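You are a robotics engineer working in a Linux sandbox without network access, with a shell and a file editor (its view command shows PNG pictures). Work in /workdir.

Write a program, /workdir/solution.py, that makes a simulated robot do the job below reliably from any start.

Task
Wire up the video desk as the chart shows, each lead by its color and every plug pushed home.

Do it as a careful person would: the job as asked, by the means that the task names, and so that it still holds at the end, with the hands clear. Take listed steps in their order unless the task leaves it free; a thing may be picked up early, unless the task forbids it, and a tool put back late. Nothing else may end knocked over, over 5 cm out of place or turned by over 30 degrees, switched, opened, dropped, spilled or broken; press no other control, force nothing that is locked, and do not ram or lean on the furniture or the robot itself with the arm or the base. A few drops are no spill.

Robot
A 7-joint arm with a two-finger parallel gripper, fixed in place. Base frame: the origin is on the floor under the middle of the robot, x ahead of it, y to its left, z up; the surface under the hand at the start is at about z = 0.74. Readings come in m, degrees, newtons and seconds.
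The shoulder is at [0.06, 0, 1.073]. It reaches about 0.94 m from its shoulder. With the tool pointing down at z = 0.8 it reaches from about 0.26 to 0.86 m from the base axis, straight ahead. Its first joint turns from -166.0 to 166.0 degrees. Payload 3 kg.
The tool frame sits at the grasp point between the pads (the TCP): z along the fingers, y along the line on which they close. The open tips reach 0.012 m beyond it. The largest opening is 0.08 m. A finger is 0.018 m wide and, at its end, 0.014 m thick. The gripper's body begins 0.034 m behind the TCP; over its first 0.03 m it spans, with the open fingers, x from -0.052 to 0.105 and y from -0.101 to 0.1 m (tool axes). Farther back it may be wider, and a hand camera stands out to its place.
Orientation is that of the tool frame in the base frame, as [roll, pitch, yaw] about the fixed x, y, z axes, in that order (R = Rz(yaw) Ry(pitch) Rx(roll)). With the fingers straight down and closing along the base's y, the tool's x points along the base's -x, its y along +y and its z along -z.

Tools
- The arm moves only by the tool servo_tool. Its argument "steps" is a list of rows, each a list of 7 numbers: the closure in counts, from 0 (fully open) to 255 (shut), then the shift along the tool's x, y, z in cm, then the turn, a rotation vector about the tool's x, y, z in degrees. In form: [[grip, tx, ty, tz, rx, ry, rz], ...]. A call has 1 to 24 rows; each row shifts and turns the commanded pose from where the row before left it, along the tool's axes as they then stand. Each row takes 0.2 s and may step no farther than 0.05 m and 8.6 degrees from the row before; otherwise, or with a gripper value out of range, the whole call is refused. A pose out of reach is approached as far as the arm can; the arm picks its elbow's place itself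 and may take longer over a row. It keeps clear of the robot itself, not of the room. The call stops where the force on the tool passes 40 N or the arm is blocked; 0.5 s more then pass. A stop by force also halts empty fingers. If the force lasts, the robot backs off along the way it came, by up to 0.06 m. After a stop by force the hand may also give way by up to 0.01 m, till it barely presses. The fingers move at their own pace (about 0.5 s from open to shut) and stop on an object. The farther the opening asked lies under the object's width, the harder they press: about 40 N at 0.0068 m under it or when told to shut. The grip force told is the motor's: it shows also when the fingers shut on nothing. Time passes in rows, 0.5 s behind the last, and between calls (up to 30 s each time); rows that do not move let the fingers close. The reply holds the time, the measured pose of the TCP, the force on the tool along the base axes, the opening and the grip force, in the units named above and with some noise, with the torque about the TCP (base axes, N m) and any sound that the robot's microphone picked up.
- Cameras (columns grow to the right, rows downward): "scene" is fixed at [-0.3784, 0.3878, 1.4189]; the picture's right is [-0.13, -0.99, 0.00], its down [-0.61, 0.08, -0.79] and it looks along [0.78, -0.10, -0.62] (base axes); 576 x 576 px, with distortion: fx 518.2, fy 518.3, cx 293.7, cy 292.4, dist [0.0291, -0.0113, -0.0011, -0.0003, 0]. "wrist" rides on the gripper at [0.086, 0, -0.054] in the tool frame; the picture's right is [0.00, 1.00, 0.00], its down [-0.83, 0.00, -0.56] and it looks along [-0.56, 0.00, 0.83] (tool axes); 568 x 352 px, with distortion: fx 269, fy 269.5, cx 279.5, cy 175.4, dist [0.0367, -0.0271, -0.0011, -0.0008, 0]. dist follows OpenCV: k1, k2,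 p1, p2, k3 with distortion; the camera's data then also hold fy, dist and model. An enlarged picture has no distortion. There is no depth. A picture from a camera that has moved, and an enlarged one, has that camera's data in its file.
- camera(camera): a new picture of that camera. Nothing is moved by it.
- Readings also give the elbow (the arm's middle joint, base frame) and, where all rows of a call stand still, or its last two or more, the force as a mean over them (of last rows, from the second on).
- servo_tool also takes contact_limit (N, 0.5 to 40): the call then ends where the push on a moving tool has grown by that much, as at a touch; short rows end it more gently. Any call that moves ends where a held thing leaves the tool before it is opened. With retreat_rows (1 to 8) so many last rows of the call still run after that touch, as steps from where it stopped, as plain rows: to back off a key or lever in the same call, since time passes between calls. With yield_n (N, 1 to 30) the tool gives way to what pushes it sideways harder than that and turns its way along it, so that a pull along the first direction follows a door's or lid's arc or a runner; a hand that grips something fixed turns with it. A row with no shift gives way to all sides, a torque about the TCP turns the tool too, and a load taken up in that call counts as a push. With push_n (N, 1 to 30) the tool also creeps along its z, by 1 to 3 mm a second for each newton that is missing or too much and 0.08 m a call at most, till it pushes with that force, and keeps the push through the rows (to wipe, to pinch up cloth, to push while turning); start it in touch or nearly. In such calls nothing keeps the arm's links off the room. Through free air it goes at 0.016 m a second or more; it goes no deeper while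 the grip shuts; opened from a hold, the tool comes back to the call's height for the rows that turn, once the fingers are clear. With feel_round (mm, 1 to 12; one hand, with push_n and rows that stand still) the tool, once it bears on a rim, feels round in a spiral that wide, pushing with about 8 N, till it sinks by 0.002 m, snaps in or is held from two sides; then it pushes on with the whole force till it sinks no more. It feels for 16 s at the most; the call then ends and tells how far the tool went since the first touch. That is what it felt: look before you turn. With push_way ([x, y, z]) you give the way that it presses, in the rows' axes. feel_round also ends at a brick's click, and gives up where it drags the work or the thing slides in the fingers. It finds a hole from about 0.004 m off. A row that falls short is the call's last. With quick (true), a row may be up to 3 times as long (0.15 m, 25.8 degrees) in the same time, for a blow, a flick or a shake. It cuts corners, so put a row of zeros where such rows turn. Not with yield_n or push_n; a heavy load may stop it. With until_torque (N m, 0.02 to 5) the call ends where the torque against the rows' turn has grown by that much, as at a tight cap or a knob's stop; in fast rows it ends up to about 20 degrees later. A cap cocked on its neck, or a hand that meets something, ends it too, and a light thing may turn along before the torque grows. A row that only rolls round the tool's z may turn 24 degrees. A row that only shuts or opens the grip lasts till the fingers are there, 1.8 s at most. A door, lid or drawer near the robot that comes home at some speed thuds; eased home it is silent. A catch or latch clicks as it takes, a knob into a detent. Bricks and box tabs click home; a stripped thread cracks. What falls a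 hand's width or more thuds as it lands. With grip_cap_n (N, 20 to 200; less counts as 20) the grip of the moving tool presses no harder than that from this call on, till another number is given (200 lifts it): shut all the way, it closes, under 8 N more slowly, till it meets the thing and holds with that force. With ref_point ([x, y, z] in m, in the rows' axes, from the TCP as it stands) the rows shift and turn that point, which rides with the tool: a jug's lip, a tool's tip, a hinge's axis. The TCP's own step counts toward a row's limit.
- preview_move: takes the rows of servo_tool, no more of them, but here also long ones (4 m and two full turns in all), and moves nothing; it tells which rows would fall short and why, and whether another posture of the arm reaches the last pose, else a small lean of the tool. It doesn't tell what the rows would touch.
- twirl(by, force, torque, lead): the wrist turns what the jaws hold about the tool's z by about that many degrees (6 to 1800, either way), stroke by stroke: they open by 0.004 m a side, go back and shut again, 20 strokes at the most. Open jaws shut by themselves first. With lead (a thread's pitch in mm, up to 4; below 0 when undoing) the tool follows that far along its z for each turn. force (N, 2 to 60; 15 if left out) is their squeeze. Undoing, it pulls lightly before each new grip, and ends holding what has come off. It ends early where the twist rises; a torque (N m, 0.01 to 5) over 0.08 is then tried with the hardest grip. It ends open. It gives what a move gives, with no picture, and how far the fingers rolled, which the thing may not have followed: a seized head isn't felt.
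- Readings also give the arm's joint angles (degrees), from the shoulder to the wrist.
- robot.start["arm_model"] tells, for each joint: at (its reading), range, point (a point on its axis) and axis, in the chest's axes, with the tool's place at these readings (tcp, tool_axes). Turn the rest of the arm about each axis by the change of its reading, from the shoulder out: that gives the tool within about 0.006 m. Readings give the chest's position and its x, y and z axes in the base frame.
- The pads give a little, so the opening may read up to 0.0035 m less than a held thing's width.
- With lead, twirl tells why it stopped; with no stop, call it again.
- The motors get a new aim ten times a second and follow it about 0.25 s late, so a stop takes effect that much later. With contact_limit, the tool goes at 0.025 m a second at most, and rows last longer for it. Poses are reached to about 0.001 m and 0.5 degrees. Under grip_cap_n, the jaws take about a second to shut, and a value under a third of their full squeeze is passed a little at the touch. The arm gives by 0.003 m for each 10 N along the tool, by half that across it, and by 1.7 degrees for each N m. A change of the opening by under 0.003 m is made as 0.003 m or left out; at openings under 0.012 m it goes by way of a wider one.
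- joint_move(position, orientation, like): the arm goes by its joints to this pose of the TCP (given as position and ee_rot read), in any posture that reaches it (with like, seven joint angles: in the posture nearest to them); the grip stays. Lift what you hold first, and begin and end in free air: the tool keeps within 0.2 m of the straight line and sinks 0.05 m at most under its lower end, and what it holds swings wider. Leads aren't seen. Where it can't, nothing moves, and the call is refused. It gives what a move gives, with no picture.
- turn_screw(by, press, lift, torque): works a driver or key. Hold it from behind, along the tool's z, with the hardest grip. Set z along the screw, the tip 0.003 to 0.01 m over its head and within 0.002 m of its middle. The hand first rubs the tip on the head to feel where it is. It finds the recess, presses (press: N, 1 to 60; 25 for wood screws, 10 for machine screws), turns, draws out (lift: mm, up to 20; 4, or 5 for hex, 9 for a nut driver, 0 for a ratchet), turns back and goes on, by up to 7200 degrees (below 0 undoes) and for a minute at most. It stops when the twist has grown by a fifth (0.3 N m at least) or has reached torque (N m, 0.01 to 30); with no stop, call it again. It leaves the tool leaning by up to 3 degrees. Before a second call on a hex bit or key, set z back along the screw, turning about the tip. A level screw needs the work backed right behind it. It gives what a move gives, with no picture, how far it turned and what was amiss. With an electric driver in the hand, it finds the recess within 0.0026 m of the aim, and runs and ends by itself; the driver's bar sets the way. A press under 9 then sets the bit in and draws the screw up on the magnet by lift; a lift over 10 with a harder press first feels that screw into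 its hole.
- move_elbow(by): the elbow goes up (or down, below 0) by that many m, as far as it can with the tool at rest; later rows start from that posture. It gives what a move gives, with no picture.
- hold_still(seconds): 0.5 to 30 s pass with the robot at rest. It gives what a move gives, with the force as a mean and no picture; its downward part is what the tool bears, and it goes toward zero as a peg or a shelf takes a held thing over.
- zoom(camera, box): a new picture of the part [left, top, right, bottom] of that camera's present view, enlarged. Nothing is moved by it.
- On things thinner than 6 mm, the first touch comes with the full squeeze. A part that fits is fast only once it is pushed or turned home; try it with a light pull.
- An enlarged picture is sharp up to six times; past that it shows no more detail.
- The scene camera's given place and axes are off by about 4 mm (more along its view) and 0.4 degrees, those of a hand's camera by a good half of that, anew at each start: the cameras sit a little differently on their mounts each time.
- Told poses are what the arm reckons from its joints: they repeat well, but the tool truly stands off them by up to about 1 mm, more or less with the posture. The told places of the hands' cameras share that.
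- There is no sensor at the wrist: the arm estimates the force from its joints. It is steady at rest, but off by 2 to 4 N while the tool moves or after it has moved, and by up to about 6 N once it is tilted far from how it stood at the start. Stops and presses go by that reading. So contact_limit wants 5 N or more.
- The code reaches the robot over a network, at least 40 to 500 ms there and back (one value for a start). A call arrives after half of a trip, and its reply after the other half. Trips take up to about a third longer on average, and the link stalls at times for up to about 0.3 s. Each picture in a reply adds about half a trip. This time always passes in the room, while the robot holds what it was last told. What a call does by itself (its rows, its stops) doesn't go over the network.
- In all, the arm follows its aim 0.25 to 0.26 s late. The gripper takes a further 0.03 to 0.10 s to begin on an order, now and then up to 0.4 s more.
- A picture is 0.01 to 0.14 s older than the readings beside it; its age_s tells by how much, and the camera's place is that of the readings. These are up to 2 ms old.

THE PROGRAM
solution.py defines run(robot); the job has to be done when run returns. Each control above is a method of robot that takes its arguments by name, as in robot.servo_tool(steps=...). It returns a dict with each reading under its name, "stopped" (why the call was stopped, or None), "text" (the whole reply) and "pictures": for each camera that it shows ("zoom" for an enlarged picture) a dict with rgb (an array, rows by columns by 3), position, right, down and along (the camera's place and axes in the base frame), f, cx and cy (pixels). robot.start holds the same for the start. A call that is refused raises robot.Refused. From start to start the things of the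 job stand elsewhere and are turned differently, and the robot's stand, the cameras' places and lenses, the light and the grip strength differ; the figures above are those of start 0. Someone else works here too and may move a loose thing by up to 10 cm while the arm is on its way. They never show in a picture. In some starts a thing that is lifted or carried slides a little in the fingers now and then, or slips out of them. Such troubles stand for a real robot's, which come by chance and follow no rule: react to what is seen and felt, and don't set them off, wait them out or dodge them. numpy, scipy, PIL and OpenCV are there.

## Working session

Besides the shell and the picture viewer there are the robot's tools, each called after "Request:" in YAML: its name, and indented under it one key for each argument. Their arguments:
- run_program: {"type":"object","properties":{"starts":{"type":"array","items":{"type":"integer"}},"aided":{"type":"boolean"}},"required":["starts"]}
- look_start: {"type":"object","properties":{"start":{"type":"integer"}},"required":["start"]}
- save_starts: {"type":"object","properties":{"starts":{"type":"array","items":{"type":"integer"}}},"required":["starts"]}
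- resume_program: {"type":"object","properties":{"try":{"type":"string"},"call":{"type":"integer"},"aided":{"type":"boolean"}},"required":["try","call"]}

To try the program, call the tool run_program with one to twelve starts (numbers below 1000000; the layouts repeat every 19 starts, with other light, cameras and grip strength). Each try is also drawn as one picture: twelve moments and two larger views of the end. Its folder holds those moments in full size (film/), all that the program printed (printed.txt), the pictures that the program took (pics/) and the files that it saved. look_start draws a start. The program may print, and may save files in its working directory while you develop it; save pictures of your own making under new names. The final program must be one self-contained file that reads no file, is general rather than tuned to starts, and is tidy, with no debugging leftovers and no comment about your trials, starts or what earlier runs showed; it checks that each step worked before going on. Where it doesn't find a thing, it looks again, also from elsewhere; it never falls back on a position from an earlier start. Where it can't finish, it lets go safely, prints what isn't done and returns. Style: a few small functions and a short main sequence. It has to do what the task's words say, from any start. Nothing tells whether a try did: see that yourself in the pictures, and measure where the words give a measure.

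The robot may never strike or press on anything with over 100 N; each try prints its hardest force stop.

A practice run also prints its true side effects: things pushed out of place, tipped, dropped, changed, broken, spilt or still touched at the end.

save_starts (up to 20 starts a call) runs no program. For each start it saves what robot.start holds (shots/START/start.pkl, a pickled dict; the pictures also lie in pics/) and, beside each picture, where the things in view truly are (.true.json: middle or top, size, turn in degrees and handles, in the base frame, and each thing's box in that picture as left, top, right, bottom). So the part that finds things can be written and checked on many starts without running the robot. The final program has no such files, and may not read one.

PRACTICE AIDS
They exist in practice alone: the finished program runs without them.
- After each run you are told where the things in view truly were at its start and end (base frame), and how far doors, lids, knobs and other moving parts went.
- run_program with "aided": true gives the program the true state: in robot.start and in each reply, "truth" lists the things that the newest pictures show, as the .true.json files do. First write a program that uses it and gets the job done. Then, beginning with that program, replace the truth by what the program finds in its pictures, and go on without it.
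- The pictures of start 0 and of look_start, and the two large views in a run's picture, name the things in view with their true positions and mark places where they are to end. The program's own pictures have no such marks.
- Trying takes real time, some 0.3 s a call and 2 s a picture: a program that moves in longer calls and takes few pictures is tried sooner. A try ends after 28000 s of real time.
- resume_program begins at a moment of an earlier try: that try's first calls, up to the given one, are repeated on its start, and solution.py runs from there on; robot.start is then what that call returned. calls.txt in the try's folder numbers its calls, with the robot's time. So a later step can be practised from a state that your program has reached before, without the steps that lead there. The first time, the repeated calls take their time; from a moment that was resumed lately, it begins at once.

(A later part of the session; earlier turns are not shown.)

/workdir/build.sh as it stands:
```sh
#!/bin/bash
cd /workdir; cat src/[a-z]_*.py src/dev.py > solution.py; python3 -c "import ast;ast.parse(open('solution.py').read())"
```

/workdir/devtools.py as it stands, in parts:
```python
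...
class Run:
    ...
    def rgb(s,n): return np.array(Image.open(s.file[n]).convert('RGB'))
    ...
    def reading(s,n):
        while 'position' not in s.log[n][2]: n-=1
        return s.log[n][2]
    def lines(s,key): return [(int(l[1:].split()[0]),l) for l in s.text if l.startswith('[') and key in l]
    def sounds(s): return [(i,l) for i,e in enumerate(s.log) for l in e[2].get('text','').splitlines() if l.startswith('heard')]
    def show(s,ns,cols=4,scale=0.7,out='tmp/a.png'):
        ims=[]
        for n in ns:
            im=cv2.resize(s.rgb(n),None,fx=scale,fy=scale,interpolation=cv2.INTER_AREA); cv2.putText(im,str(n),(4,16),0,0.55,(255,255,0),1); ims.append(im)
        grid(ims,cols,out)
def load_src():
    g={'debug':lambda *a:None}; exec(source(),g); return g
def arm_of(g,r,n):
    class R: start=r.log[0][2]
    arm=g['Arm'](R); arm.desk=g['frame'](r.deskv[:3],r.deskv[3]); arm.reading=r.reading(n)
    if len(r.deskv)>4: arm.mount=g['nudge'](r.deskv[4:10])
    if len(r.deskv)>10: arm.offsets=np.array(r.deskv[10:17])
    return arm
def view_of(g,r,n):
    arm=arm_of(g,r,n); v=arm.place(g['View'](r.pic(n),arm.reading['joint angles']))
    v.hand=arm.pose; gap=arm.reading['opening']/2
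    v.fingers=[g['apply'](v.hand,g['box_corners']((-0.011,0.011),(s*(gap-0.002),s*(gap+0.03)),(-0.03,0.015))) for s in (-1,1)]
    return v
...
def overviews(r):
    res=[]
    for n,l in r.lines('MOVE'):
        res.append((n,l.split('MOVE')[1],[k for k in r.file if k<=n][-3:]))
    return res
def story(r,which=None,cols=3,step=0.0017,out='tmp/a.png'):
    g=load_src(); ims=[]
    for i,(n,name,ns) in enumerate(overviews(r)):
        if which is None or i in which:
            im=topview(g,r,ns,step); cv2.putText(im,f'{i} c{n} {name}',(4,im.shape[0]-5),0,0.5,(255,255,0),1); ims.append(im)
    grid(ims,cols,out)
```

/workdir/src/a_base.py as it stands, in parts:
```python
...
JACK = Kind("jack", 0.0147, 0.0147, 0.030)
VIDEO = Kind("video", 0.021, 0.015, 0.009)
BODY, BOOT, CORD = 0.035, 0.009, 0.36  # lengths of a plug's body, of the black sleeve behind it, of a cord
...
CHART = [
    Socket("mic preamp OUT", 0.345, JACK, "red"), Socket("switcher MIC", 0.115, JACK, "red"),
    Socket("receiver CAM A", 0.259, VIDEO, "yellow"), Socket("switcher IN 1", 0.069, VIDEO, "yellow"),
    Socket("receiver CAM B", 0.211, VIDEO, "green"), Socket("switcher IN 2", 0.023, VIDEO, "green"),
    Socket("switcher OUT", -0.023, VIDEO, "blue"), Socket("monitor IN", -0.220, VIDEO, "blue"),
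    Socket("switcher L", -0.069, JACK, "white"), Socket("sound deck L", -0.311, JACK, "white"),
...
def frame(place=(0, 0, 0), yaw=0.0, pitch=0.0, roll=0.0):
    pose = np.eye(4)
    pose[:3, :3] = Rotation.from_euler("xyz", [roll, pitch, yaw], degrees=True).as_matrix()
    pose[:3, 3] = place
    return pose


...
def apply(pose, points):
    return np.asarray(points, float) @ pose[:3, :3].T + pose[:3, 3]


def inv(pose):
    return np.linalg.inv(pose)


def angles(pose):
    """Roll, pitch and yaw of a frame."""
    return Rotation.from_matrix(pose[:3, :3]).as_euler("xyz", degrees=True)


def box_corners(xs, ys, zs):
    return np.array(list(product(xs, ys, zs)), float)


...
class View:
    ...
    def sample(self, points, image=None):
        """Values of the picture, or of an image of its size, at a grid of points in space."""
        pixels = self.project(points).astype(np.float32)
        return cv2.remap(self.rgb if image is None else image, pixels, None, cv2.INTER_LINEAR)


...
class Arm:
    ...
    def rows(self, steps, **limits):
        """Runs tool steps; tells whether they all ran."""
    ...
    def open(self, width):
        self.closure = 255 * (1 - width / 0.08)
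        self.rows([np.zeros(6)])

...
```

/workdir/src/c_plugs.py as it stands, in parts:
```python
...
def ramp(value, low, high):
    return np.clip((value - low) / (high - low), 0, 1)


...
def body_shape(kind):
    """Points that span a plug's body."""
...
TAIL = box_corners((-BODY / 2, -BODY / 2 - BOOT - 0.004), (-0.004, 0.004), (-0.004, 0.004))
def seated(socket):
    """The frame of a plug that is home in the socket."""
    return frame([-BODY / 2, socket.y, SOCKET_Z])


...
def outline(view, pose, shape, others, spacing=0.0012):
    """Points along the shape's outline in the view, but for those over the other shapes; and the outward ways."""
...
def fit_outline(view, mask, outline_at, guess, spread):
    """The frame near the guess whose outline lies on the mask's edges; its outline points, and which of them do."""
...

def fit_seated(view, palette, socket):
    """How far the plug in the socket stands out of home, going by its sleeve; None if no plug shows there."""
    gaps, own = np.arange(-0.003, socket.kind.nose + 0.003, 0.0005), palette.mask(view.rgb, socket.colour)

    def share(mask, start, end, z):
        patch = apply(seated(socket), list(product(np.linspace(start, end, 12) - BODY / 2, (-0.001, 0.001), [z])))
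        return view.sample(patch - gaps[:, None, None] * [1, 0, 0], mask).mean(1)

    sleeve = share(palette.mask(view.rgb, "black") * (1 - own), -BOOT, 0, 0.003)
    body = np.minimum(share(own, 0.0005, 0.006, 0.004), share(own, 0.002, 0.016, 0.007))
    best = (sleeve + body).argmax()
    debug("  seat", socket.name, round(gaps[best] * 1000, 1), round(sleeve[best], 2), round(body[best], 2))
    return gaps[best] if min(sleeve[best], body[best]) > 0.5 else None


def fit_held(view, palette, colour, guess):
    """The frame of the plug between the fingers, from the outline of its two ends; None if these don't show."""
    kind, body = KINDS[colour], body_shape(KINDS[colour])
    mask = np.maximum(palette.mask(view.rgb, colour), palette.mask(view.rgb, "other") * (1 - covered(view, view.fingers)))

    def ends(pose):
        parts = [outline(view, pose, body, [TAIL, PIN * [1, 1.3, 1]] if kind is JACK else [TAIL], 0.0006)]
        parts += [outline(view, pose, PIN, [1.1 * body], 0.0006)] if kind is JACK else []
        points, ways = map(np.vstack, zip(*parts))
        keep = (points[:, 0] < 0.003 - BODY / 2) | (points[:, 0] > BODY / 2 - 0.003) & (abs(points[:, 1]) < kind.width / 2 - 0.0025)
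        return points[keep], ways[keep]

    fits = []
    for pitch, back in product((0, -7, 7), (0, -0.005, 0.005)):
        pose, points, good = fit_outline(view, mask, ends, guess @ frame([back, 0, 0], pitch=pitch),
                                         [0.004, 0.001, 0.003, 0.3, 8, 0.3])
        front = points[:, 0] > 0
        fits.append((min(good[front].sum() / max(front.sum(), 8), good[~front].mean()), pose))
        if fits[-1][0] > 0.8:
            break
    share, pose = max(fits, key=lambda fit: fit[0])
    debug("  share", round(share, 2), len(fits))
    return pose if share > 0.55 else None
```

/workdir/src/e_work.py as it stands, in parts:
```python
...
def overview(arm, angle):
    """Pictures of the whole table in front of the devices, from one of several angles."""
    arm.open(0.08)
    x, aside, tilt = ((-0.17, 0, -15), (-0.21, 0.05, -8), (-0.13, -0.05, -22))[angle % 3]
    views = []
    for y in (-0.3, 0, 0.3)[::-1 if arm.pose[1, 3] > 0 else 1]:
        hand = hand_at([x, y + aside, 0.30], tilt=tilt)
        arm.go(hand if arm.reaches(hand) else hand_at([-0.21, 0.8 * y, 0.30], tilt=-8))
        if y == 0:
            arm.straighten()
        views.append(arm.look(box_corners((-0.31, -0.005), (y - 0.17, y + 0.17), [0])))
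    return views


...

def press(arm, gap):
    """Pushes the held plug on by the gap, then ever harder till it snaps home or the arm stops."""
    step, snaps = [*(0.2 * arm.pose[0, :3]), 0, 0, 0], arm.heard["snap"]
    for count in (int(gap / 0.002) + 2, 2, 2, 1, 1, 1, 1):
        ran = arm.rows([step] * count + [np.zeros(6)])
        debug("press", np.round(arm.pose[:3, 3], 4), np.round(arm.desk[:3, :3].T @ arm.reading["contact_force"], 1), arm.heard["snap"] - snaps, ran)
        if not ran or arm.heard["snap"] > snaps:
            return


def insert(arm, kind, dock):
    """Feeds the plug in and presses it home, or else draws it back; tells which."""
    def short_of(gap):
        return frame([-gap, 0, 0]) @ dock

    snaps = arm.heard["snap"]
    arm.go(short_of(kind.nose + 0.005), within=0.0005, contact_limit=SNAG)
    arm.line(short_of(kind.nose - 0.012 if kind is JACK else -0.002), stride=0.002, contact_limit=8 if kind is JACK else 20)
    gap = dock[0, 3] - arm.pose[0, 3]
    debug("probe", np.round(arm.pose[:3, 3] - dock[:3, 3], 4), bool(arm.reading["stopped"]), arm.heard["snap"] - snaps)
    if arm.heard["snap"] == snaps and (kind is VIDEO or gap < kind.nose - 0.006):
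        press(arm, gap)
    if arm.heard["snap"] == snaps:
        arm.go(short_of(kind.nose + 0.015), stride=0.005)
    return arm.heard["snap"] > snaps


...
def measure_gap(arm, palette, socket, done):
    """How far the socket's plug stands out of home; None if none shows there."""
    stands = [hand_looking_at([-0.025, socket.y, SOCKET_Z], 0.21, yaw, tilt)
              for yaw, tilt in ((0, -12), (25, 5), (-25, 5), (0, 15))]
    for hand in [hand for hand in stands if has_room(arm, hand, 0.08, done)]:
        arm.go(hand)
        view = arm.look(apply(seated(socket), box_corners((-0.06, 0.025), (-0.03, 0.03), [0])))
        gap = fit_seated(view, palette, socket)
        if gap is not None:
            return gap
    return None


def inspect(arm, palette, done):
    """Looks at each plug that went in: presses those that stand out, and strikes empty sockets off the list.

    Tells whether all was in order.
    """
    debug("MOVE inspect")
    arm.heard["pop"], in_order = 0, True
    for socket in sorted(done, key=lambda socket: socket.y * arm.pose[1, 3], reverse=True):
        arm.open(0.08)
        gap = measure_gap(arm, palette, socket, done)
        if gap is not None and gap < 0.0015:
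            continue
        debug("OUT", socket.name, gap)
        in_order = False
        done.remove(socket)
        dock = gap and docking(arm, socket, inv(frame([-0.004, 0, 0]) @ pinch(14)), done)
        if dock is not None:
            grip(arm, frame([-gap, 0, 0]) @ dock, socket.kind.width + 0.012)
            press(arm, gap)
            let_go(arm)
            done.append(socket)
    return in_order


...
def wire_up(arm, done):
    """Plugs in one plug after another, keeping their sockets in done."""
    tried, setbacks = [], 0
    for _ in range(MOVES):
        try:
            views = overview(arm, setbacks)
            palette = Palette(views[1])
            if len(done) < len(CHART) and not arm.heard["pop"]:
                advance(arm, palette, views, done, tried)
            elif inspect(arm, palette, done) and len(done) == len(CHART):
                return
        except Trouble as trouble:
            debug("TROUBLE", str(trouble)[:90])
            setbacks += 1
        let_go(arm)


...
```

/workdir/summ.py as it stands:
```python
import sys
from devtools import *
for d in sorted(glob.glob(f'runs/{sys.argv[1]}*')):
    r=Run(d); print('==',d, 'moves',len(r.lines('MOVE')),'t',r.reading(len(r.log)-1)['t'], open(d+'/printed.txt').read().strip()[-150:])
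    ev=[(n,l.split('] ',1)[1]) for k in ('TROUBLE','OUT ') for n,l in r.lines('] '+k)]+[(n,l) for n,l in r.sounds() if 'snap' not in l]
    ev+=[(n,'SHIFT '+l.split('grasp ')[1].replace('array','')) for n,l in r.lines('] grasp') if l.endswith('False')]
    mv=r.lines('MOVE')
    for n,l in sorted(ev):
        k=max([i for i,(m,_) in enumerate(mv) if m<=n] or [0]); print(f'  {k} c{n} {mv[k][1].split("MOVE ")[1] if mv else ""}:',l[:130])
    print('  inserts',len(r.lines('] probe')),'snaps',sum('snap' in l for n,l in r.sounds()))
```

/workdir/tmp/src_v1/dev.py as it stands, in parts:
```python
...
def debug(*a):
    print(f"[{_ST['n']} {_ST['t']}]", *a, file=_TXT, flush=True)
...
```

```bash
cd /workdir && ls runs/014_start5 runs/014_start5/film; grep -n "MOVE\|probe\|press" runs/014_start5/debug.txt | cut -c1-120 | head -80
```

```text
runs/014_start5:
calls.txt
debug.txt
film
film.png
log.pkl
pics
printed.txt
solution.py

runs/014_start5/film:
00_0s.png
01_40s.png
02_68s.png
03_110s.png
04_161s.png
05_200s.png
06_279s.png
07_357s.png
08_496s.png
09_681s.png
10_755s.png
11_841s.png
25:[35 49.8] MOVE receiver CAM A
33:[51 87.8] probe [-0.0007 -0.     -0.0008] False 0
34:[52 89.1] press [-0.0306  0.2593  0.0442] [-9.6 -0.9  1.6] 1 True
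55:[62 102.5] MOVE switcher OUT
63:[77 136.7] probe [-0.0012  0.0002  0.0002] False 0
64:[78 138.0] press [-0.0323 -0.0227  0.0445] [-12.8  -0.7   2.4] 0 True
65:[79 139.3] press [-0.0302 -0.0228  0.0446] [-18.9  -0.2   2.6] 1 True
84:[89 153.8] MOVE switcher IN 2
92:[104 186.7] probe [-0.0027  0.0004 -0.0006] False 0
93:[105 188.2] press [-0.0214  0.0232  0.0433] [-17.3   1.1   3.3] 1 True
110:[115 202.9] MOVE receiver CAM B
118:[129 237.6] probe [-0.002  -0.     -0.0005] False 0
119:[130 239.1] press [-0.0162  0.2112  0.0437] [-17.7  -1.3   5. ] 1 True
134:[140 253.4] MOVE switcher IN 1
142:[156 288.2] probe [-0.0012  0.     -0.0002] False 0
143:[157 289.6] press [-0.0377  0.0691  0.0449] [-18.7   0.6   2.8] 0 True
144:[158 290.9] press [-0.0334  0.0693  0.0446] [-16.4  -0.3   2. ] 1 True
157:[168 305.3] MOVE switcher MIC
165:[183 345.3] probe [-0.0187  0.0001 -0.0004] False 0
166:[184 348.4] press [-0.0225  0.1151  0.0434] [-15.8  -1.1   5.3] 0 True
167:[185 349.8] press [-0.0199  0.1151  0.0438] [-20.7  -1.1   7.4] 1 True
178:[195 363.8] MOVE mic preamp OUT
185:[209 398.1] probe [-0.0183  0.0001  0.0002] False 0
186:[210 401.3] press [-0.0203  0.3451  0.0435] [-10.6  -3.7   1.9] 1 True
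196:[220 415.3] MOVE monitor IN
211:[239 450.6] MOVE switcher R
219:[256 493.1] probe [-0.0186 -0.0002  0.0001] False 0
220:[257 496.2] press [-0.0193 -0.1148  0.0444] [-24.1   4.6   5.6] 0 True
221:[258 497.5] press [-0.0152 -0.1149  0.0441] [-23.    4.3   5.9] 1 True
229:[268 512.1] MOVE sound deck R
236:[286 552.9] probe [-0.0193  0.0001 -0.0005] False 0
237:[287 556.1] press [-0.0238 -0.3576  0.0431] [-24.5   6.4   5. ] 0 True
238:[288 557.4] press [-0.0198 -0.3574  0.0429] [-23.6   7.4   3.5] 1 True
245:[298 571.5] MOVE sound deck L
253:[315 607.8] probe [-0.0193  0.0002  0.0001] False 0
254:[316 610.9] press [-0.0324 -0.3115  0.0432] [-35.3   8.7   5.8] 0 True
255:[317 612.2] press [-0.0247 -0.3112  0.0431] [-22.5   4.3   3.4] 0 True
256:[318 613.6] press [-0.0212 -0.3111  0.0432] [-26.3   6.6   3.4] 1 True
261:[328 627.4] MOVE monitor IN
269:[344 665.9] probe [-0.0028  0.0005 -0.0004] False 0
270:[345 667.4] press [-0.0207 -0.2197  0.0429] [-19.4   3.1   5.3] 1 True
272:[355 681.1] MOVE switcher L
279:[371 717.0] probe [-0.019   0.0002 -0.0003] False 0
280:[372 720.1] press [-0.0214 -0.0686  0.0432] [-17.    0.2   2.1] 0 True
281:[373 721.5] press [-0.0196 -0.0688  0.0434] [-25.8   1.3   4.7] 1 True
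282:[383 735.5] MOVE inspect
289:[399 756.9] press [-0.0238  0.2591  0.0435] [-15.5  -1.4   4.2] 0 True
290:[400 758.2] press [-0.0234  0.2593  0.0437] [-26.   -0.9   6.3] 0 True
291:[401 759.5] press [-0.0233  0.2593  0.0439] [-3.4 -1.   1.6] 0 False
302:[443 805.5] MOVE inspect
```

```bash
cd /workdir && cp -r src tmp/src_v2 && python3 - <<'EOF'
import re
p='src/c_plugs.py'; s=open(p).read()
a=s.index('def fit_seated'); b=s.index('def fit_held')
s=s[:a]+'''def fit_seated(view, palette, socket):
    """The frame of the plug in the socket, from the outline of its rear half; None if no plug shows there."""
    body, mask = body_shape(socket.kind), palette.mask(view.rgb, socket.colour)

    def rear(pose):
        points, ways = outline(view, pose, body, [TAIL], 0.0008)
        return points[points[:, 0] < 0.004], ways[points[:, 0] < 0.004]

    for gap in np.arange(0, socket.kind.nose, 0.005):
        pose, points, good = fit_outline(view, mask, rear, frame([-gap, 0, 0]) @ seated(socket),
                                         [0.005, 0.002, 0.0005, 1, 1, 5])
        end = points[:, 0] < 0.002 - BODY / 2
        debug("  seat", socket.name, np.round((inv(seated(socket)) @ pose)[:3, 3] * 1000, 1), np.round(angles(pose), 1), round(good[end].mean(), 2), round(good[~end].mean(), 2))
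        if min(good[end].mean(), good[~end].mean()) > 0.65:
            return pose
    return None


'''+s[b:]
open(p,'w').write(s)
p='src/e_work.py'; s=open(p).read()
s=s.replace('''        gap = fit_seated(view, palette, socket)
        if gap is not None:
            return gap
''','''        plug = fit_seated(view, palette, socket)
        if plug is not None:
            return -apply(plug, box_corners([BODY / 2], (-socket.kind.width / 2, socket.kind.width / 2), [0]))[:, 0].min()
''')
s=s.replace("if gap is not None and gap < 0.0015:","if gap is not None and gap < 0.0008:")
s=s.replace("box_corners((-0.31, -0.005), (y - 0.17, y + 0.17), [0])","box_corners((-0.31, 0.02), (y - 0.17, y + 0.17), [0])")
s=s.replace("""        except Trouble as trouble:
            debug("TROUBLE\"""","""        except (Trouble, arm.robot.Refused) as trouble:
            debug("TROUBLE\"""")
s=s.replace("""    except Trouble as trouble:
        print(trouble)""","""    except (Trouble, robot.Refused) as trouble:
        print(trouble)""")
open(p,'w').write(s)
EOF
./build.sh; cat shots/0/pics/000_scene.true.json | head -c 1200
```

```text
{"time_s": 0.0, "things": [{"name": "red lead", "centre": [0.047, 0.44, 0.743], "corners": [[-0.015, 0.418, 0.741], [0.029, 0.375, 0.741], [0.131, 0.483, 0.747], [0.083, 0.527, 0.747]], "top_z": 0.747, "box": [158, 438, 269, 531]}, {"name": "red jack plug", "centre": [0.106, 0.553, 0.747], "size": [0.015, 0.015, 0.074], "yaw": -43.0, "tilt": 90, "foot_top_z": [0.74, 0.755], "box": [124, 445, 160, 473]}, {"name": "red jack plug", "centre": [0.154, 0.509, 0.747], "size": [0.015, 0.015, 0.074], "yaw": -43.0, "tilt": 90, "foot_top_z": [0.74, 0.755], "box": [156, 416, 192, 442]}, {"name": "yellow lead", "centre": [0.169, 0.433, 0.743], "corners": [[0.118, 0.386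, 0.742], [0.264, 0.431, 0.747], [0.242, 0.493, 0.747], [0.107, 0.447, 0.742]], "top_z": 0.747, "box": [185, 372, 260, 456]}, {"name": "yellow video plug", "centre": [0.266, 0.501, 0.747], "size": [0.021, 0.015, 0.053], "yaw": -71.0, "tilt": 90, "foot_top_z": [0.74, 0.755], "box": [173, 364, 190, 386]}, {"name": "yellow video plug", "centre": [0.287, 0.439, 0.747], "size": [0.021, 0.015, 0.053], "yaw": -71.0, "tilt": 90, "foot_top_z": [0.74, 0.755], "box": [209, 352, 226, 374]}, {"name": "green lead", "centre": [0.284, 0.355, 0.74
```

Request:
run_program:
  starts: [21,25,26,27,29,30]
  aided: true

```text
start 21: the program ran to its end; ended at 945 s after 528 calls; force stops 0; side effects: none; picture: runs/015_start21/film.png
truly, at the start (base frame, m): red lead middle [0.092, 0.475, 0.744]; red jack plug middle [0.14, 0.593, 0.747], turned -35.0 degrees; red jack plug middle [0.19, 0.556, 0.747], turned -38.0 degrees; yellow lead middle [0.193, 0.455, 0.743]; yellow video plug middle [0.285, 0.531, 0.747], turned -69.0 degrees; yellow video plug middle [0.309, 0.47, 0.747], turned -68.0 degrees; green lead middle [0.301, 0.409, 0.743]; green video plug middle [0.384, 0.5, 0.747], turned -66.0 degrees; green video plug middle [0.411, 0.439, 0.747], turned -66.0 degrees; blue lead middle [0.445, 0.314, 0.743]; blue video plug middle [0.537, 0.388, 0.747], turned -68.0 degrees; blue video plug middle [0.562, 0.326, 0.747], turned -68.0 degrees; white lead middle [0.491, 0.124, 0.743]; white jack plug middle [0.548, 0.237, 0.747], turned -41.0 degrees; white jack plug middle [0.6, 0.194, 0.747], turned -38.0 degrees; orange lead middle [0.599, 0.126, 0.744]
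truly, at the end (base frame, m): red lead middle [0.296, 0.521, 0.759]; red jack plug middle [0.455, 0.518, 0.776], turned -45.0 degrees; yellow lead middle [0.336, 0.473, 0.757]; yellow video plug middle [0.345, 0.613, 0.776], turned -45.0 degrees; yellow video plug middle [0.479, 0.479, 0.776], turned -45.0 degrees; green lead middle [0.38, 0.431, 0.756]; green video plug middle [0.379, 0.579, 0.776], turned -45.0 degrees; green video plug middle [0.512, 0.446, 0.776], turned -45.0 degrees; blue lead middle [0.539, 0.274, 0.754]; blue video plug middle [0.545, 0.413, 0.775], turned -44.0 degrees; blue video plug middle [0.684, 0.274, 0.776], turned -45.0 degrees; white lead middle [0.596, 0.225, 0.76]; white jack plug middle [0.584, 0.387, 0.776], turned -45.0 degrees; white jack plug middle [0.756, 0.217, 0.776], turned -45.0 degrees; orange lead middle [0.625, 0.198, 0.757]; orange jack plug middle [0.617, 0.355, 0.776], turned -45.0 degrees
All plugs are home.

start 25: the program ran to its end; ended at 737 s after 481 calls; force stops 0; side effects: none; picture: runs/015_start25/film.png
truly, at the start (base frame, m): red lead middle [0.053, 0.519, 0.743]; red jack plug middle [0.162, 0.587, 0.747], turned -73.0 degrees; red jack plug middle [0.181, 0.525, 0.747], turned -73.0 degrees; yellow lead middle [0.329, 0.432, 0.743]; yellow video plug middle [0.367, 0.515, 0.747], turned -13.0 degrees; yellow video plug middle [0.432, 0.5, 0.747], turned -13.0 degrees; green lead middle [0.299, 0.339, 0.743]; green video plug middle [0.39, 0.413, 0.747], turned -67.0 degrees; green video plug middle [0.416, 0.352, 0.747], turned -67.0 degrees; blue lead middle [0.453, 0.302, 0.743]; blue video plug middle [0.473, 0.424, 0.747], turned -35.0 degrees; blue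 video plug middle [0.527, 0.386, 0.747], turned -35.0 degrees; white lead middle [0.56, 0.124, 0.743]; white jack plug middle [0.581, 0.25, 0.747], turned -23.0 degrees; white jack plug middle [0.641, 0.224, 0.747], turned -24.0 degrees; orange lead middle [0.622, 0.041, 0.743]
truly, at the end (base frame, m): red lead middle [0.294, 0.522, 0.76]; red jack plug middle [0.292, 0.681, 0.776], turned -45.0 degrees; red jack plug middle [0.454, 0.518, 0.776], turned -45.0 degrees; yellow lead middle [0.326, 0.492, 0.757]; yellow video plug middle [0.345, 0.612, 0.776], turned -44.0 degrees; yellow video plug middle [0.48, 0.478, 0.776], turned -45.0 degrees; green lead middle [0.37, 0.438, 0.757]; green video plug middle [0.379, 0.579, 0.776], turned -44.0 degrees; green video plug middle [0.512, 0.446, 0.776], turned -45.0 degrees; blue lead middle [0.549, 0.263, 0.759]; blue video plug middle [0.545, 0.413, 0.776], turned -45.0 degrees; blue video plug middle [0.684, 0.274, 0.776], turned -46.0 degrees; white lead middle [0.605, 0.221, 0.758]; white jack plug middle [0.585, 0.388, 0.776], turned -45.0 degrees; white jack plug middle [0.756, 0.217, 0.776], turned -45.0 degrees; orange lead middle [0.624, 0.197, 0.758]
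All plugs are home.

start 26: the program ran to its end; ended at 804 s after 409 calls; force stops 0; side effects: none; picture: runs/015_start26/film.png
truly, at the start (base frame, m): red lead middle [0.077, 0.568, 0.743]; red jack plug middle [0.174, 0.652, 0.747], turned -64.0 degrees; red jack plug middle [0.203, 0.592, 0.747], turned -64.0 degrees; yellow lead middle [0.335, 0.372, 0.743]; yellow video plug middle [0.371, 0.485, 0.747], turned -34.0 degrees; yellow video plug middle [0.425, 0.448, 0.747], turned -34.0 degrees; green lead middle [0.324, 0.242, 0.744]; green video plug middle [0.345, 0.359, 0.748], turned -27.0 degrees; green video plug middle [0.404, 0.327, 0.747], turned -27.0 degrees; blue lead middle [0.395, 0.152, 0.744]; blue video plug middle [0.454, 0.254, 0.747], turned -46.0 degrees; blue video plug middle [0.5, 0.206, 0.748], turned -47.0 degrees; white lead middle [0.486, 0.179, 0.743]; white jack plug middle [0.581, 0.265, 0.747], turned -63.0 degrees; white jack plug middle [0.611, 0.207, 0.747], turned -63.0 degrees; orange lead middle [0.554, 0.034, 0.743]
truly, at the end (base frame, m): red lead middle [0.26, 0.485, 0.759]; red jack plug middle [0.257, 0.645, 0.776], turned -45.0 degrees; red jack plug middle [0.418, 0.482, 0.776], turned -45.0 degrees; yellow lead middle [0.314, 0.431, 0.755]; yellow video plug middle [0.31, 0.577, 0.776], turned -44.0 degrees; yellow video plug middle [0.444, 0.443, 0.776], turned -45.0 degrees; green lead middle [0.334, 0.404, 0.757]; green video plug middle [0.344, 0.543, 0.776], turned -45.0 degrees; green video plug middle [0.477, 0.41, 0.776], turned -46.0 degrees; blue lead middle [0.507, 0.233, 0.757]; blue video plug middle [0.51, 0.378, 0.776], turned -45.0 degrees; blue video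 plug middle [0.649, 0.239, 0.776], turned -45.0 degrees; white lead middle [0.557, 0.196, 0.757]; white jack plug middle [0.548, 0.352, 0.776], turned -45.0 degrees; white jack plug middle [0.721, 0.182, 0.776], turned -45.0 degrees; orange lead middle [0.593, 0.157, 0.759]
All plugs are home.

start 27: the program ran to its end; ended at 736 s after 411 calls; force stops 0; side effects: none; picture: runs/015_start27/film.png
truly, at the start (base frame, m): red lead middle [0.161, 0.506, 0.743]; red jack plug middle [0.265, 0.58, 0.747], turned -70.0 degrees; red jack plug middle [0.288, 0.518, 0.747], turned -70.0 degrees; yellow lead middle [0.279, 0.238, 0.742]; yellow video plug middle [0.325, 0.346, 0.747], turned -39.0 degrees; yellow video plug middle [0.376, 0.305, 0.747], turned -39.0 degrees; green lead middle [0.282, 0.447, 0.743]; green video plug middle [0.381, 0.511, 0.747], turned -74.0 degrees; green video plug middle [0.4, 0.448, 0.747], turned -74.0 degrees; blue lead middle [0.546, 0.194, 0.743]; blue video plug middle [0.563, 0.311, 0.747], turned -24.0 degrees; blue video plug middle [0.623, 0.283, 0.747], turned -24.0 degrees; white lead middle [0.536, 0.094, 0.744]; white jack plug middle [0.618, 0.194, 0.747], turned -55.0 degrees; white jack plug middle [0.656, 0.139, 0.747], turned -54.0 degrees; orange lead middle [0.616, -0.029, 0.743]
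truly, at the end (base frame, m): red lead middle [0.329, 0.488, 0.757]; red jack plug middle [0.327, 0.645, 0.776], turned -45.0 degrees; red jack plug middle [0.49, 0.483, 0.776], turned -45.0 degrees; yellow lead middle [0.377, 0.432, 0.757]; yellow video plug middle [0.381, 0.577, 0.776], turned -45.0 degrees; yellow video plug middle [0.515, 0.443, 0.776], turned -45.0 degrees; green lead middle [0.404, 0.405, 0.758]; green video plug middle [0.415, 0.543, 0.776], turned -45.0 degrees; green video plug middle [0.547, 0.411, 0.776], turned -45.0 degrees; blue lead middle [0.576, 0.235, 0.756]; blue video plug middle [0.58, 0.378, 0.776], turned -45.0 degrees; blue video plug middle [0.72, 0.239, 0.776], turned -45.0 degrees; white lead middle [0.629, 0.192, 0.758]; white jack plug middle [0.62, 0.353, 0.776], turned -45.0 degrees; white jack plug middle [0.791, 0.182, 0.776], turned -45.0 degrees; orange lead middle [0.662, 0.16, 0.759]
All plugs are home.

start 29: the program ran to its end; ended at 872 s after 420 calls; force stops 0; side effects: none; picture: runs/015_start29/film.png
truly, at the start (base frame, m): red lead middle [0.186, 0.527, 0.743]; red jack plug middle [0.285, 0.609, 0.747], turned -65.0 degrees; red jack plug middle [0.312, 0.549, 0.747], turned -65.0 degrees; yellow lead middle [0.34, 0.429, 0.743]; yellow video plug middle [0.4, 0.531, 0.747], turned -47.0 degrees; yellow video plug middle [0.445, 0.483, 0.747], turned -47.0 degrees; green lead middle [0.485, 0.36, 0.743]; green video plug middle [0.515, 0.475, 0.747], turned -31.0 degrees; green video plug middle [0.572, 0.441, 0.747], turned -31.0 degrees; blue lead middle [0.494, 0.187, 0.743]; blue video plug middle [0.555, 0.288, 0.747], turned -47.0 degrees; blue video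 plug middle [0.6, 0.239, 0.747], turned -47.0 degrees; white lead middle [0.63, 0.057, 0.743]; white jack plug middle [0.662, 0.182, 0.747], turned -29.0 degrees; white jack plug middle [0.719, 0.149, 0.747], turned -29.0 degrees; orange lead middle [0.748, -0.039, 0.743]
truly, at the end (base frame, m): red lead middle [0.402, 0.485, 0.759]; red jack plug middle [0.398, 0.645, 0.776], turned -45.0 degrees; red jack plug middle [0.561, 0.483, 0.776], turned -45.0 degrees; yellow lead middle [0.442, 0.437, 0.757]; yellow video plug middle [0.452, 0.577, 0.776], turned -44.0 degrees; yellow video plug middle [0.585, 0.443, 0.775], turned -46.0 degrees; green lead middle [0.48, 0.4, 0.756]; green video plug middle [0.485, 0.543, 0.776], turned -45.0 degrees; green video plug middle [0.618, 0.411, 0.776], turned -46.0 degrees; blue lead middle [0.646, 0.236, 0.756]; blue video plug middle [0.651, 0.378, 0.776], turned -45.0 degrees; blue video plug middle [0.79, 0.238, 0.776], turned -45.0 degrees; white lead middle [0.699, 0.192, 0.759]; white jack plug middle [0.691, 0.353, 0.776], turned -45.0 degrees; white jack plug middle [0.861, 0.181, 0.776], turned -45.0 degrees; orange lead middle [0.735, 0.157, 0.757]
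All plugs are home.

start 30: the program ran to its end; ended at 1099 s after 606 calls; force stops 0; side effects: none; picture: runs/015_start30/film.png
truly, at the start (base frame, m): red lead middle [0.063, 0.654, 0.743]; red jack plug middle [0.132, 0.762, 0.747], turned -47.0 degrees; red jack plug middle [0.177, 0.714, 0.747], turned -47.0 degrees; yellow lead middle [0.114, 0.56, 0.743]; yellow video plug middle [0.215, 0.622, 0.747], turned -75.0 degrees; yellow video plug middle [0.232, 0.558, 0.747], turned -75.0 degrees; green lead middle [0.211, 0.464, 0.743]; green video plug middle [0.298, 0.543, 0.747], turned -64.0 degrees; green video plug middle [0.327, 0.484, 0.747], turned -64.0 degrees; blue lead middle [0.326, 0.338, 0.743]; blue video plug middle [0.39, 0.438, 0.747], turned -49.0 degrees; blue video plug middle [0.433, 0.388, 0.747], turned -49.0 degrees; white lead middle [0.436, 0.244, 0.743]; white jack plug middle [0.476, 0.367, 0.747], turned -33.0 degrees; white jack plug middle [0.531, 0.331, 0.747], turned -33.0 degrees; orange lead middle [0.661, 0.099, 0.743]
truly, at the end (base frame, m): red lead middle [0.188, 0.628, 0.759]; red jack plug middle [0.186, 0.787, 0.776], turned -45.0 degrees; red jack plug middle [0.348, 0.624, 0.776], turned -45.0 degrees; yellow lead middle [0.229, 0.581, 0.755]; yellow video plug middle [0.239, 0.719, 0.776], turned -45.0 degrees; yellow video plug middle [0.373, 0.584, 0.775], turned -45.0 degrees; green lead middle [0.266, 0.543, 0.758]; green video plug middle [0.273, 0.685, 0.776], turned -45.0 degrees; green video plug middle [0.406, 0.552, 0.776], turned -45.0 degrees; blue lead middle [0.434, 0.376, 0.757]; blue video plug middle [0.439, 0.519, 0.776], turned -44.0 degrees; blue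 video plug middle [0.578, 0.38, 0.776], turned -45.0 degrees; white lead middle [0.49, 0.331, 0.756]; white jack plug middle [0.479, 0.494, 0.776], turned -45.0 degrees; white jack plug middle [0.649, 0.323, 0.776], turned -45.0 degrees; orange lead middle [0.52, 0.301, 0.759]
Not plugged in: mic preamp OUT
```

```bash
cd /workdir && python3 summ.py 015; grep -n "seat mic\|OUT mic" runs/015_start30/debug.txt | head -30
```

```text
== runs/015_start21 moves 19 t 944.3 All plugs are home.
  8 c251 monitor IN: SHIFT 0.0 [-0.004 -0.     0.008] [-180.   14. -180.] 0.033 [-0.   -0.08] 1 False
  10 c298 switcher R: SHIFT 0.32 [-0.012 -0.     0.008] [180.  14. 180.] 0.027 [-0.1 -0.1] 4 False
  10 c312 switcher R: TROUBLE the arm was stopped: stopped in row 3: the force on the tool changed by as much as was ask
  12 c351 monitor IN: SHIFT 1.77 [-0.131 -0.032  0.006] [ 180.    6. -164.] 0.019 [-0.02  0.02] 1 False
  13 c386 monitor IN: TROUBLE the arm was stopped: stopped in row 2: the force on the tool changed by as much as was ask
  15 c423 sound deck L: SHIFT 1.84 [-0.109  0.053  0.006] [180.   6. 100.] 0.019 [-0.04 -0.01] 1 False
  16 c442 sound deck L: SHIFT 1.39 [-0.088  0.016  0.006] [180.   6. 144.] 0.019 [-0.06  0.03] 1 False
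  inserts 12 snaps 12
== runs/015_start25 moves 15 t 737.0 All plugs are home.
  4 c147 switcher L: SHIFT 0.0 [-0.004  0.     0.008] [-180.   14. -180.] 0.027 [ 0.05 -0.  ] 1 False
  13 c409 inspect: OUT switcher L 0.0008020267750281432
  inserts 12 snaps 12
== runs/015_start26 moves 14 t 803.2 All plugs are home.
  9 c275 sound deck L: SHIFT 0.0 [-0.004  0.     0.008] [180.  14. 180.] 0.027 [0.01 0.04] 1 False
  inserts 12 snaps 12
== runs/015_start27 moves 14 t 735.2 All plugs are home.
  9 c278 receiver CAM A: SHIFT 0.0 [-0.004  0.     0.008] [180.  14. 180.] 0.033 [-0.03 -0.02] 1 False
  inserts 12 snaps 12
== runs/015_start29 moves 14 t 871.4 All plugs are home.
  9 c284 sound deck L: SHIFT 0.0 [-0.004 -0.     0.008] [-180.   14. -180.] 0.027 [-0.07  0.02] 1 False
  inserts 13 snaps 12
== runs/015_start30 moves 30 t 1098.5 Not plugged in: mic preamp OUT
  8 c248 switcher MIC: SHIFT 0.0 [-0.004  0.     0.008] [180.  14. 180.] 0.027 [-0.02  0.02] 1 False
  9 c267 receiver CAM B: SHIFT 0.0 [-0.004  0.     0.008] [-180.   14. -180.] 0.033 [-0.05 -0.05] 1 False
  10 c286 receiver CAM B: SHIFT 0.0 [-0.004  0.     0.008] [180.  14. 180.] 0.033 [-0.07 -0.01] 1 False
  11 c306 switcher IN 1: SHIFT 0.0 [-0.004  0.     0.008] [-180.   14. -180.] 0.033 [-0.1  -0.02] 1 False
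  16 c474 inspect: OUT mic preamp OUT None
  17 c484 none: TROUBLE no plug can be taken
  18 c494 none: TROUBLE no plug can be taken
  19 c504 none: TROUBLE no plug can be taken
  20 c514 none: TROUBLE no plug can be taken
  21 c524 none: TROUBLE no plug can be taken
  22 c534 none: TROUBLE no plug can be taken
  23 c544 none: TROUBLE no plug can be taken
  24 c554 none: TROUBLE no plug can be taken
  25 c564 none: TROUBLE no plug can be taken
  26 c574 none: TROUBLE no plug can be taken
  27 c584 none: TROUBLE no plug can be taken
  28 c594 none: TROUBLE no plug can be taken
  29 c604 none: TROUBLE no plug can be taken
  inserts 12 snaps 12
327:[470 904.4]   seat mic preamp OUT [1.  0.1 0.1] [0.1 0.  1.3] 1.0 0.44
328:[470 904.4]   seat mic preamp OUT [-4.4 -0.   0.1] [0.1 0.  0.3] 0.0 0.58
329:[470 904.4]   seat mic preamp OUT [-9.4 -0.1  0.1] [ 0.1 -0.   0.6] 0.0 0.52
330:[470 904.4]   seat mic preamp OUT [-15.   -0.1  -0. ] [ 0.  -0.   1.6] 0.0 0.3
331:[470 904.4]   seat mic preamp OUT [-19.7   4.7   0.1] [-0.  -0.   1.8] 0.22 0.19
332:[470 904.4]   seat mic preamp OUT [-36.8   3.4   0. ] [-0.  -0.1  9.2] 0.23 0.5
333:[472 907.6]   seat mic preamp OUT [1.1 0.  0.1] [-0.   0.   0.4] 1.0 0.46
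334:[472 907.6]   seat mic preamp OUT [-5.  0.  0.] [-0.  -0.   0.9] 0.0 0.56
335:[472 907.6]   seat mic preamp OUT [-9.8 -0.   0. ] [-0.  -0.   0.5] 0.0 0.52
336:[472 907.6]   seat mic preamp OUT [-15.1  -0.1  -0. ] [0.  0.  1.6] 0.0 0.28
337:[472 907.6]   seat mic preamp OUT [-20.5   5.1  -0.1] [-0.  -0.  -0.4] 0.25 0.2
338:[472 907.6]   seat mic preamp OUT [-32.4   5.   -0.1] [0.  0.  3.1] 0.25 0.48
339:[474 910.1]   seat mic preamp OUT [ 0.9 -0.2  0. ] [ 0.  -0.   0.4] 0.78 0.0
340:[474 910.1]   seat mic preamp OUT [ 0.9 -0.2  0.1] [0.  0.  0.5] 0.78 0.0
341:[474 910.1]   seat mic preamp OUT [ 0.8 -0.2  0.1] [0.  0.1 0.2] 0.77 0.0
342:[474 910.1]   seat mic preamp OUT [-15.1  -0.6  -0. ] [ 0. -0.  1.] 0.0 0.06
343:[474 910.1]   seat mic preamp OUT [-24.3   5.   -0. ] [-0.  -0.   4.2] 0.19 0.29
344:[474 910.1]   seat mic preamp OUT [-31.    4.2  -0.1] [-0.   0.   4.7] 0.19 0.46
345:[474 910.1] OUT mic preamp OUT None
```

```bash
cd /workdir && python3 -c "
from devtools import *
r=Run('015_start30'); r.show([470,472,474],3,0.9)"; python3 - <<'EOF'
import sys; sys.path.insert(0,'/workdir')
from devtools import *
g=load_src(); np.set_printoptions(suppress=True)
CH={s.name:s for s in g['CHART']}
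r=Run('015_start25'); 
n=r.lines('  seat')[0][0]; print([t for t in r.log[n][2]['truth']][:4] if isinstance(r.log[n][2]['truth'],list) else r.log[n][2]['truth'].keys())
EOF
```

```text
[{'name': 'red lead', 'centre': [0.294, 0.522, 0.76], 'corners': [[0.23, 0.546, 0.753], [0.322, 0.459, 0.756], [0.43, 0.493, 0.775], [0.267, 0.656, 0.775]], 'top_z': 0.775}, {'name': 'red jack plug', 'centre': [0.292, 0.681, 0.776], 'size': [0.015, 0.015, 0.074], 'yaw': -45.0, 'tilt': 90, 'foot_top_z': [0.768, 0.784]}, {'name': 'red jack plug', 'centre': [0.454, 0.518, 0.776], 'size': [0.015, 0.015, 0.074], 'yaw': -45.0, 'tilt': 90, 'foot_top_z': [0.767, 0.784]}, {'name': 'yellow lead', 'centre': [0.326, 0.492, 0.757], 'corners': [[0.247, 0.502, 0.744], [0.426, 0.445, 0.768], [0.462, 0.461, 0.776], [0.328, 0.595, 0.775]], 'top_z': 0.776}]
```

View /workdir/tmp/a.png

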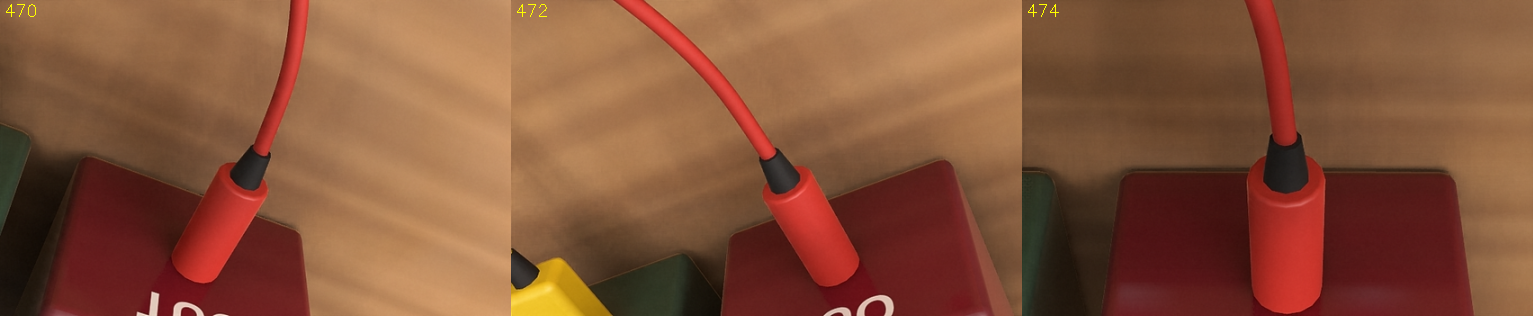

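```bash
cd /workdir && python3 - <<'EOF'
p='src/c_plugs.py'; s=open(p).read()
s=s.replace('''    body, mask = body_shape(socket.kind), palette.mask(view.rgb, socket.colour)

    def rear''','''    body, light = body_shape(socket.kind), view.rgb.max(-1).astype(np.float32)
    top = np.median(view.sample(apply(seated(socket), box_corners((-0.012, -0.008), (-0.002, 0.002), [0.007]))[None], light))
    mask = palette.mask(view.rgb, socket.colour) * ramp(light, 0.45 * top, 0.65 * top + 1)

    def rear''')
open(p,'w').write(s)
EOF
cat > tmp/t9.py <<'EOF'
import sys,time; sys.path.insert(0,'.')
from devtools import *
g=load_src(); np.set_printoptions(suppress=True); globals().update({k:v for k,v in g.items() if not k.startswith('__') and k!='debug'})
CH={s.name:s for s in g['CHART']}
last=[]
g['debug']=lambda *a:last.append(a)
for d in sorted(glob.glob(f'runs/{sys.argv[1]}*')):
    r=Run(d); pal=g['Palette'](view_of(g,r,overviews(r)[0][2][1])); seen=set(); rows=[]
    for n,l in r.lines('  seat'):
        if n in seen: continue
        seen.add(n)
        name=[k for k in CH if 'seat '+k+' ' in l][0]; s=CH[name]; last.clear()
        p=g['fit_seated'](view_of(g,r,n),pal,s); arm=arm_of(g,r,n)
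        T=[apply(inv(arm.desk),t['centre']) for t in r.log[n][2].get('truth',[]) if t['name'].startswith(s.colour) and 'plug' in t['name']]
        t=min(T,key=lambda t:abs(t[1]-s.y)) if T else np.full(3,np.nan)
        gap=np.nan if p is None else -apply(p, box_corners([BODY / 2], (-s.kind.width / 2, s.kind.width / 2), [0]))[:, 0].min()
        rows.append((s.kind.name[0],gap*1000,t[0]*1000,min(last[-1][-2:]),name))
    for k in 'jv': print(d[5:],k,' '.join(f'{a[1]:.1f}/{a[2]:.1f}/{a[3]:.1f}' for a in rows if a[0]==k))
EOF
python3 tmp/t9.py 015
```

```text
015_start21 j -1.2/-6.8/0.9 -1.1/-6.7/0.9 0.2/-8.0/1.0 -1.2/nan/0.9 -0.9/-6.5/0.9 -0.5/nan/0.9
015_start21 v -1.7/-17.3/1.0 -1.6/-17.3/1.0 -1.7/-17.3/1.0 -1.6/-17.2/1.0 -1.2/-17.2/0.9 -1.7/-17.1/1.0
015_start25 j -1.0/-6.0/1.0 -0.6/-6.9/0.9 0.8/-7.8/0.9 0.0/nan/0.9 -0.8/-6.6/0.9 -1.0/nan/1.0 -1.0/-6.0/1.0 -0.6/-6.9/0.9 -0.6/-6.4/1.0 -0.1/nan/1.0 -0.5/-6.6/1.0 -0.9/nan/0.9
015_start25 v -1.4/-17.4/1.0 -1.4/-16.7/1.0 -1.3/-16.8/1.0 -1.8/-16.9/1.0 -1.0/-16.9/1.0 -1.2/-17.1/1.0 -1.1/-17.4/1.0 -1.3/-16.7/1.0 -0.8/-16.8/1.0 -1.5/-16.9/1.0 -1.3/-16.9/1.0 -1.4/-17.1/1.0
015_start26 j -1.0/-6.3/0.9 0.2/-8.1/0.9 0.7/-8.4/1.0 -0.9/nan/0.9 -0.6/-6.6/1.0 -0.8/nan/1.0
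015_start26 v -1.5/-17.0/1.0 -1.7/-17.1/1.0 -1.5/-17.3/1.0 -1.6/-17.4/1.0 -1.4/-16.8/0.9 -1.7/-17.1/0.9
015_start27 j -0.7/nan/1.0 -0.9/-5.6/0.9 -0.9/nan/1.0 -0.7/-6.3/1.0 -0.8/-6.7/0.9 -0.5/-8.0/1.0
015_start27 v -1.7/-15.8/1.0 -1.0/-17.0/0.9 -1.4/-17.1/1.0 -1.2/-17.2/1.0 -1.3/-17.6/1.0 -1.1/-17.7/1.0
015_start29 j -1.2/-7.1/0.9 -1.2/-6.3/0.9 -0.8/-6.3/1.0 -1.0/nan/0.9 0.6/-7.7/0.9 -0.8/nan/1.0
015_start29 v -1.6/-17.0/1.0 -2.2/-17.7/1.0 -1.1/-17.6/1.0 -1.5/-16.9/1.0 -1.5/-16.9/0.9 -1.7/-17.6/0.8
015_start30 j -0.6/nan/0.9 -0.1/-6.9/1.0 -1.1/nan/0.9 -1.0/-6.2/0.9 -1.3/-6.8/1.0 -0.8/-6.1/0.9 -0.9/-6.1/1.0 -0.2/-6.1/1.0
015_start30 v -2.0/-16.8/0.9 -1.6/-16.8/1.0 -2.0/-16.8/1.0 -1.5/-17.5/1.0 -1.9/-16.7/0.9 -1.7/-16.7/1.0
```

```bash
cd /workdir && cat > tmp/t10.py <<'EOF'
import sys,time; sys.path.insert(0,'.')
from devtools import *
g=load_src(); np.set_printoptions(suppress=True); globals().update({k:v for k,v in g.items() if not k.startswith('__') and k!='debug'})
for d in sys.argv[1:]:
    r=Run(d); arm=arm_of(g,r,1); print(d)
    for s in CHART:
        if s.kind is not JACK: continue
        h=[]
        for n,e in enumerate(r.log):
            for t in e[2].get('truth',[]):
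                if t['name'].startswith(s.colour) and 'plug' in t['name']:
                    p=apply(inv(arm.desk),t['centre'])
                    if abs(p[1]-s.y)<0.005 and abs(p[2]-0.036)<0.004 and p[0]>-0.012:
                        v=round(p[0]*1000,1)
                        if not h or h[-1][1]!=v: h.append((n,v))
        print(' ',s.name,h)
EOF
python3 tmp/t10.py 015_start26 015_start25 015_start29 | sed 's/np.float64//g'; grep -n "MOVE\|press" runs/015_start26/debug.txt | cut -c1-100 | tail -24
```

```text
015_start26
  mic preamp OUT [(263, (-6.3))]
  switcher MIC [(236, (-11.6)), (237, (-8.1))]
  switcher L [(156, (-11.9)), (157, (-8.4))]
  sound deck L [(362, (-9.4)), (363, (-6.6))]
  switcher R []
  sound deck R []
015_start25
  mic preamp OUT [(107, (-7.4)), (108, (-6.0))]
  switcher MIC [(348, (-6.9))]
  switcher L [(375, (-7.8)), (416, (-6.4))]
  sound deck L [(211, (-6.6))]
  switcher R []
  sound deck R []
015_start29
  mic preamp OUT [(244, (-7.1))]
  switcher MIC [(217, (-8.5)), (218, (-6.3))]
  switcher L [(272, (-6.3))]
  sound deck L [(373, (-10.5)), (374, (-7.7))]
  switcher R []
  sound deck R []
135:[140 269.6] MOVE switcher L
144:[156 310.5] press [-0.0254 -0.0686  0.0438] [-21.3   2.5   6.8] 0 True
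145:[157 312.0] press [-0.0215 -0.0685  0.0437] [-22.5   4.1   8.1] 1 True
159:[167 327.4] MOVE receiver CAM A
168:[182 365.3] press [-0.0323  0.2598  0.044 ] [-8.5  0.9  0.2] 0 True
169:[183 366.8] press [-0.0301  0.2597  0.0439] [-13.8   0.4   1.2] 1 True
181:[193 381.4] MOVE switcher IN 1
190:[210 420.5] press [-0.0318  0.0694  0.045 ] [-11.9  -0.7   3.8] 1 True
200:[220 436.3] MOVE switcher MIC
209:[236 483.8] press [-0.0248  0.1155  0.043 ] [-20.2   1.1   4.4] 0 True
210:[237 485.3] press [-0.0209  0.1156  0.0433] [-20.7   0.4   4.9] 1 True
218:[247 500.5] MOVE mic preamp OUT
226:[263 539.5] press [-0.0248  0.3454  0.0437] [-8.6  0.8  2.8] 1 True
233:[273 555.1] MOVE sound deck L
245:[292 589.9] MOVE monitor IN
254:[309 631.0] press [-0.0356 -0.2196  0.0446] [-16.    4.1   3.6] 0 True
255:[310 632.5] press [-0.0319 -0.2198  0.0444] [-14.9   3.5   2.2] 1 True
259:[320 647.5] MOVE switcher R
268:[335 689.9] press [-0.0202 -0.1143  0.0429] [-12.8   1.9   6.5] 1 True
270:[345 705.1] MOVE sound deck L
278:[361 746.7] press [-0.0261 -0.3108  0.0438] [-27.    7.8   9.6] 0 True
279:[362 748.1] press [-0.0214 -0.3107  0.0439] [-27.    8.   11.1] 0 True
280:[363 749.6] press [-0.0186 -0.3109  0.044 ] [-29.7   9.1  11.5] 1 True
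281:[373 764.8] MOVE inspect
```

```bash
cd /workdir && python3 - <<'EOF'
p='src/e_work.py'; s=open(p).read()
a=s.index('def press('); b=s.index('def insert(')
s=s[:a]+'''def press(arm, way, latched):
    """Pushes the held plug on by that way, then ever harder, till it has snapped in and goes no farther."""
    step, snaps = [*(0.2 * arm.pose[0, :3]), 0, 0, 0], arm.heard["snap"]
    for i, count in enumerate((max(int(way / 0.002), 0) + 1, 2, 2, 1, 1, 1, 1, 1)):
        before = arm.pose[0, 3]
        ran = arm.rows([step] * (1 if latched and i else count) + [np.zeros(6)])
        debug("press", np.round(arm.pose[:3, 3], 4), np.round(arm.desk[:3, :3].T @ arm.reading["contact_force"], 1), arm.heard["snap"] - snaps, ran)
        if not ran or latched and arm.pose[0, 3] - before < 0.001:
            return
        latched = latched or arm.heard["snap"] > snaps


'''+s[b:]
s=s.replace('''    if arm.heard["snap"] == snaps and (kind is VIDEO or gap < kind.nose - 0.006):
        press(arm, gap)
''','''    if arm.heard["snap"] > snaps:
        press(arm, 0, True)
    elif kind is VIDEO or gap < kind.nose - 0.006:
        press(arm, gap + 0.002, False)
''')
s=s.replace("            press(arm, gap)\n","            press(arm, gap + 0.008, gap < 0.002)\n").replace("gap < 0.0008","gap < 0.0005")
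open(p,'w').write(s)
EOF
python3 -c "
from devtools import *
r=Run('015_start21'); story(r,range(7,19))"
```

```text
(no output)
```

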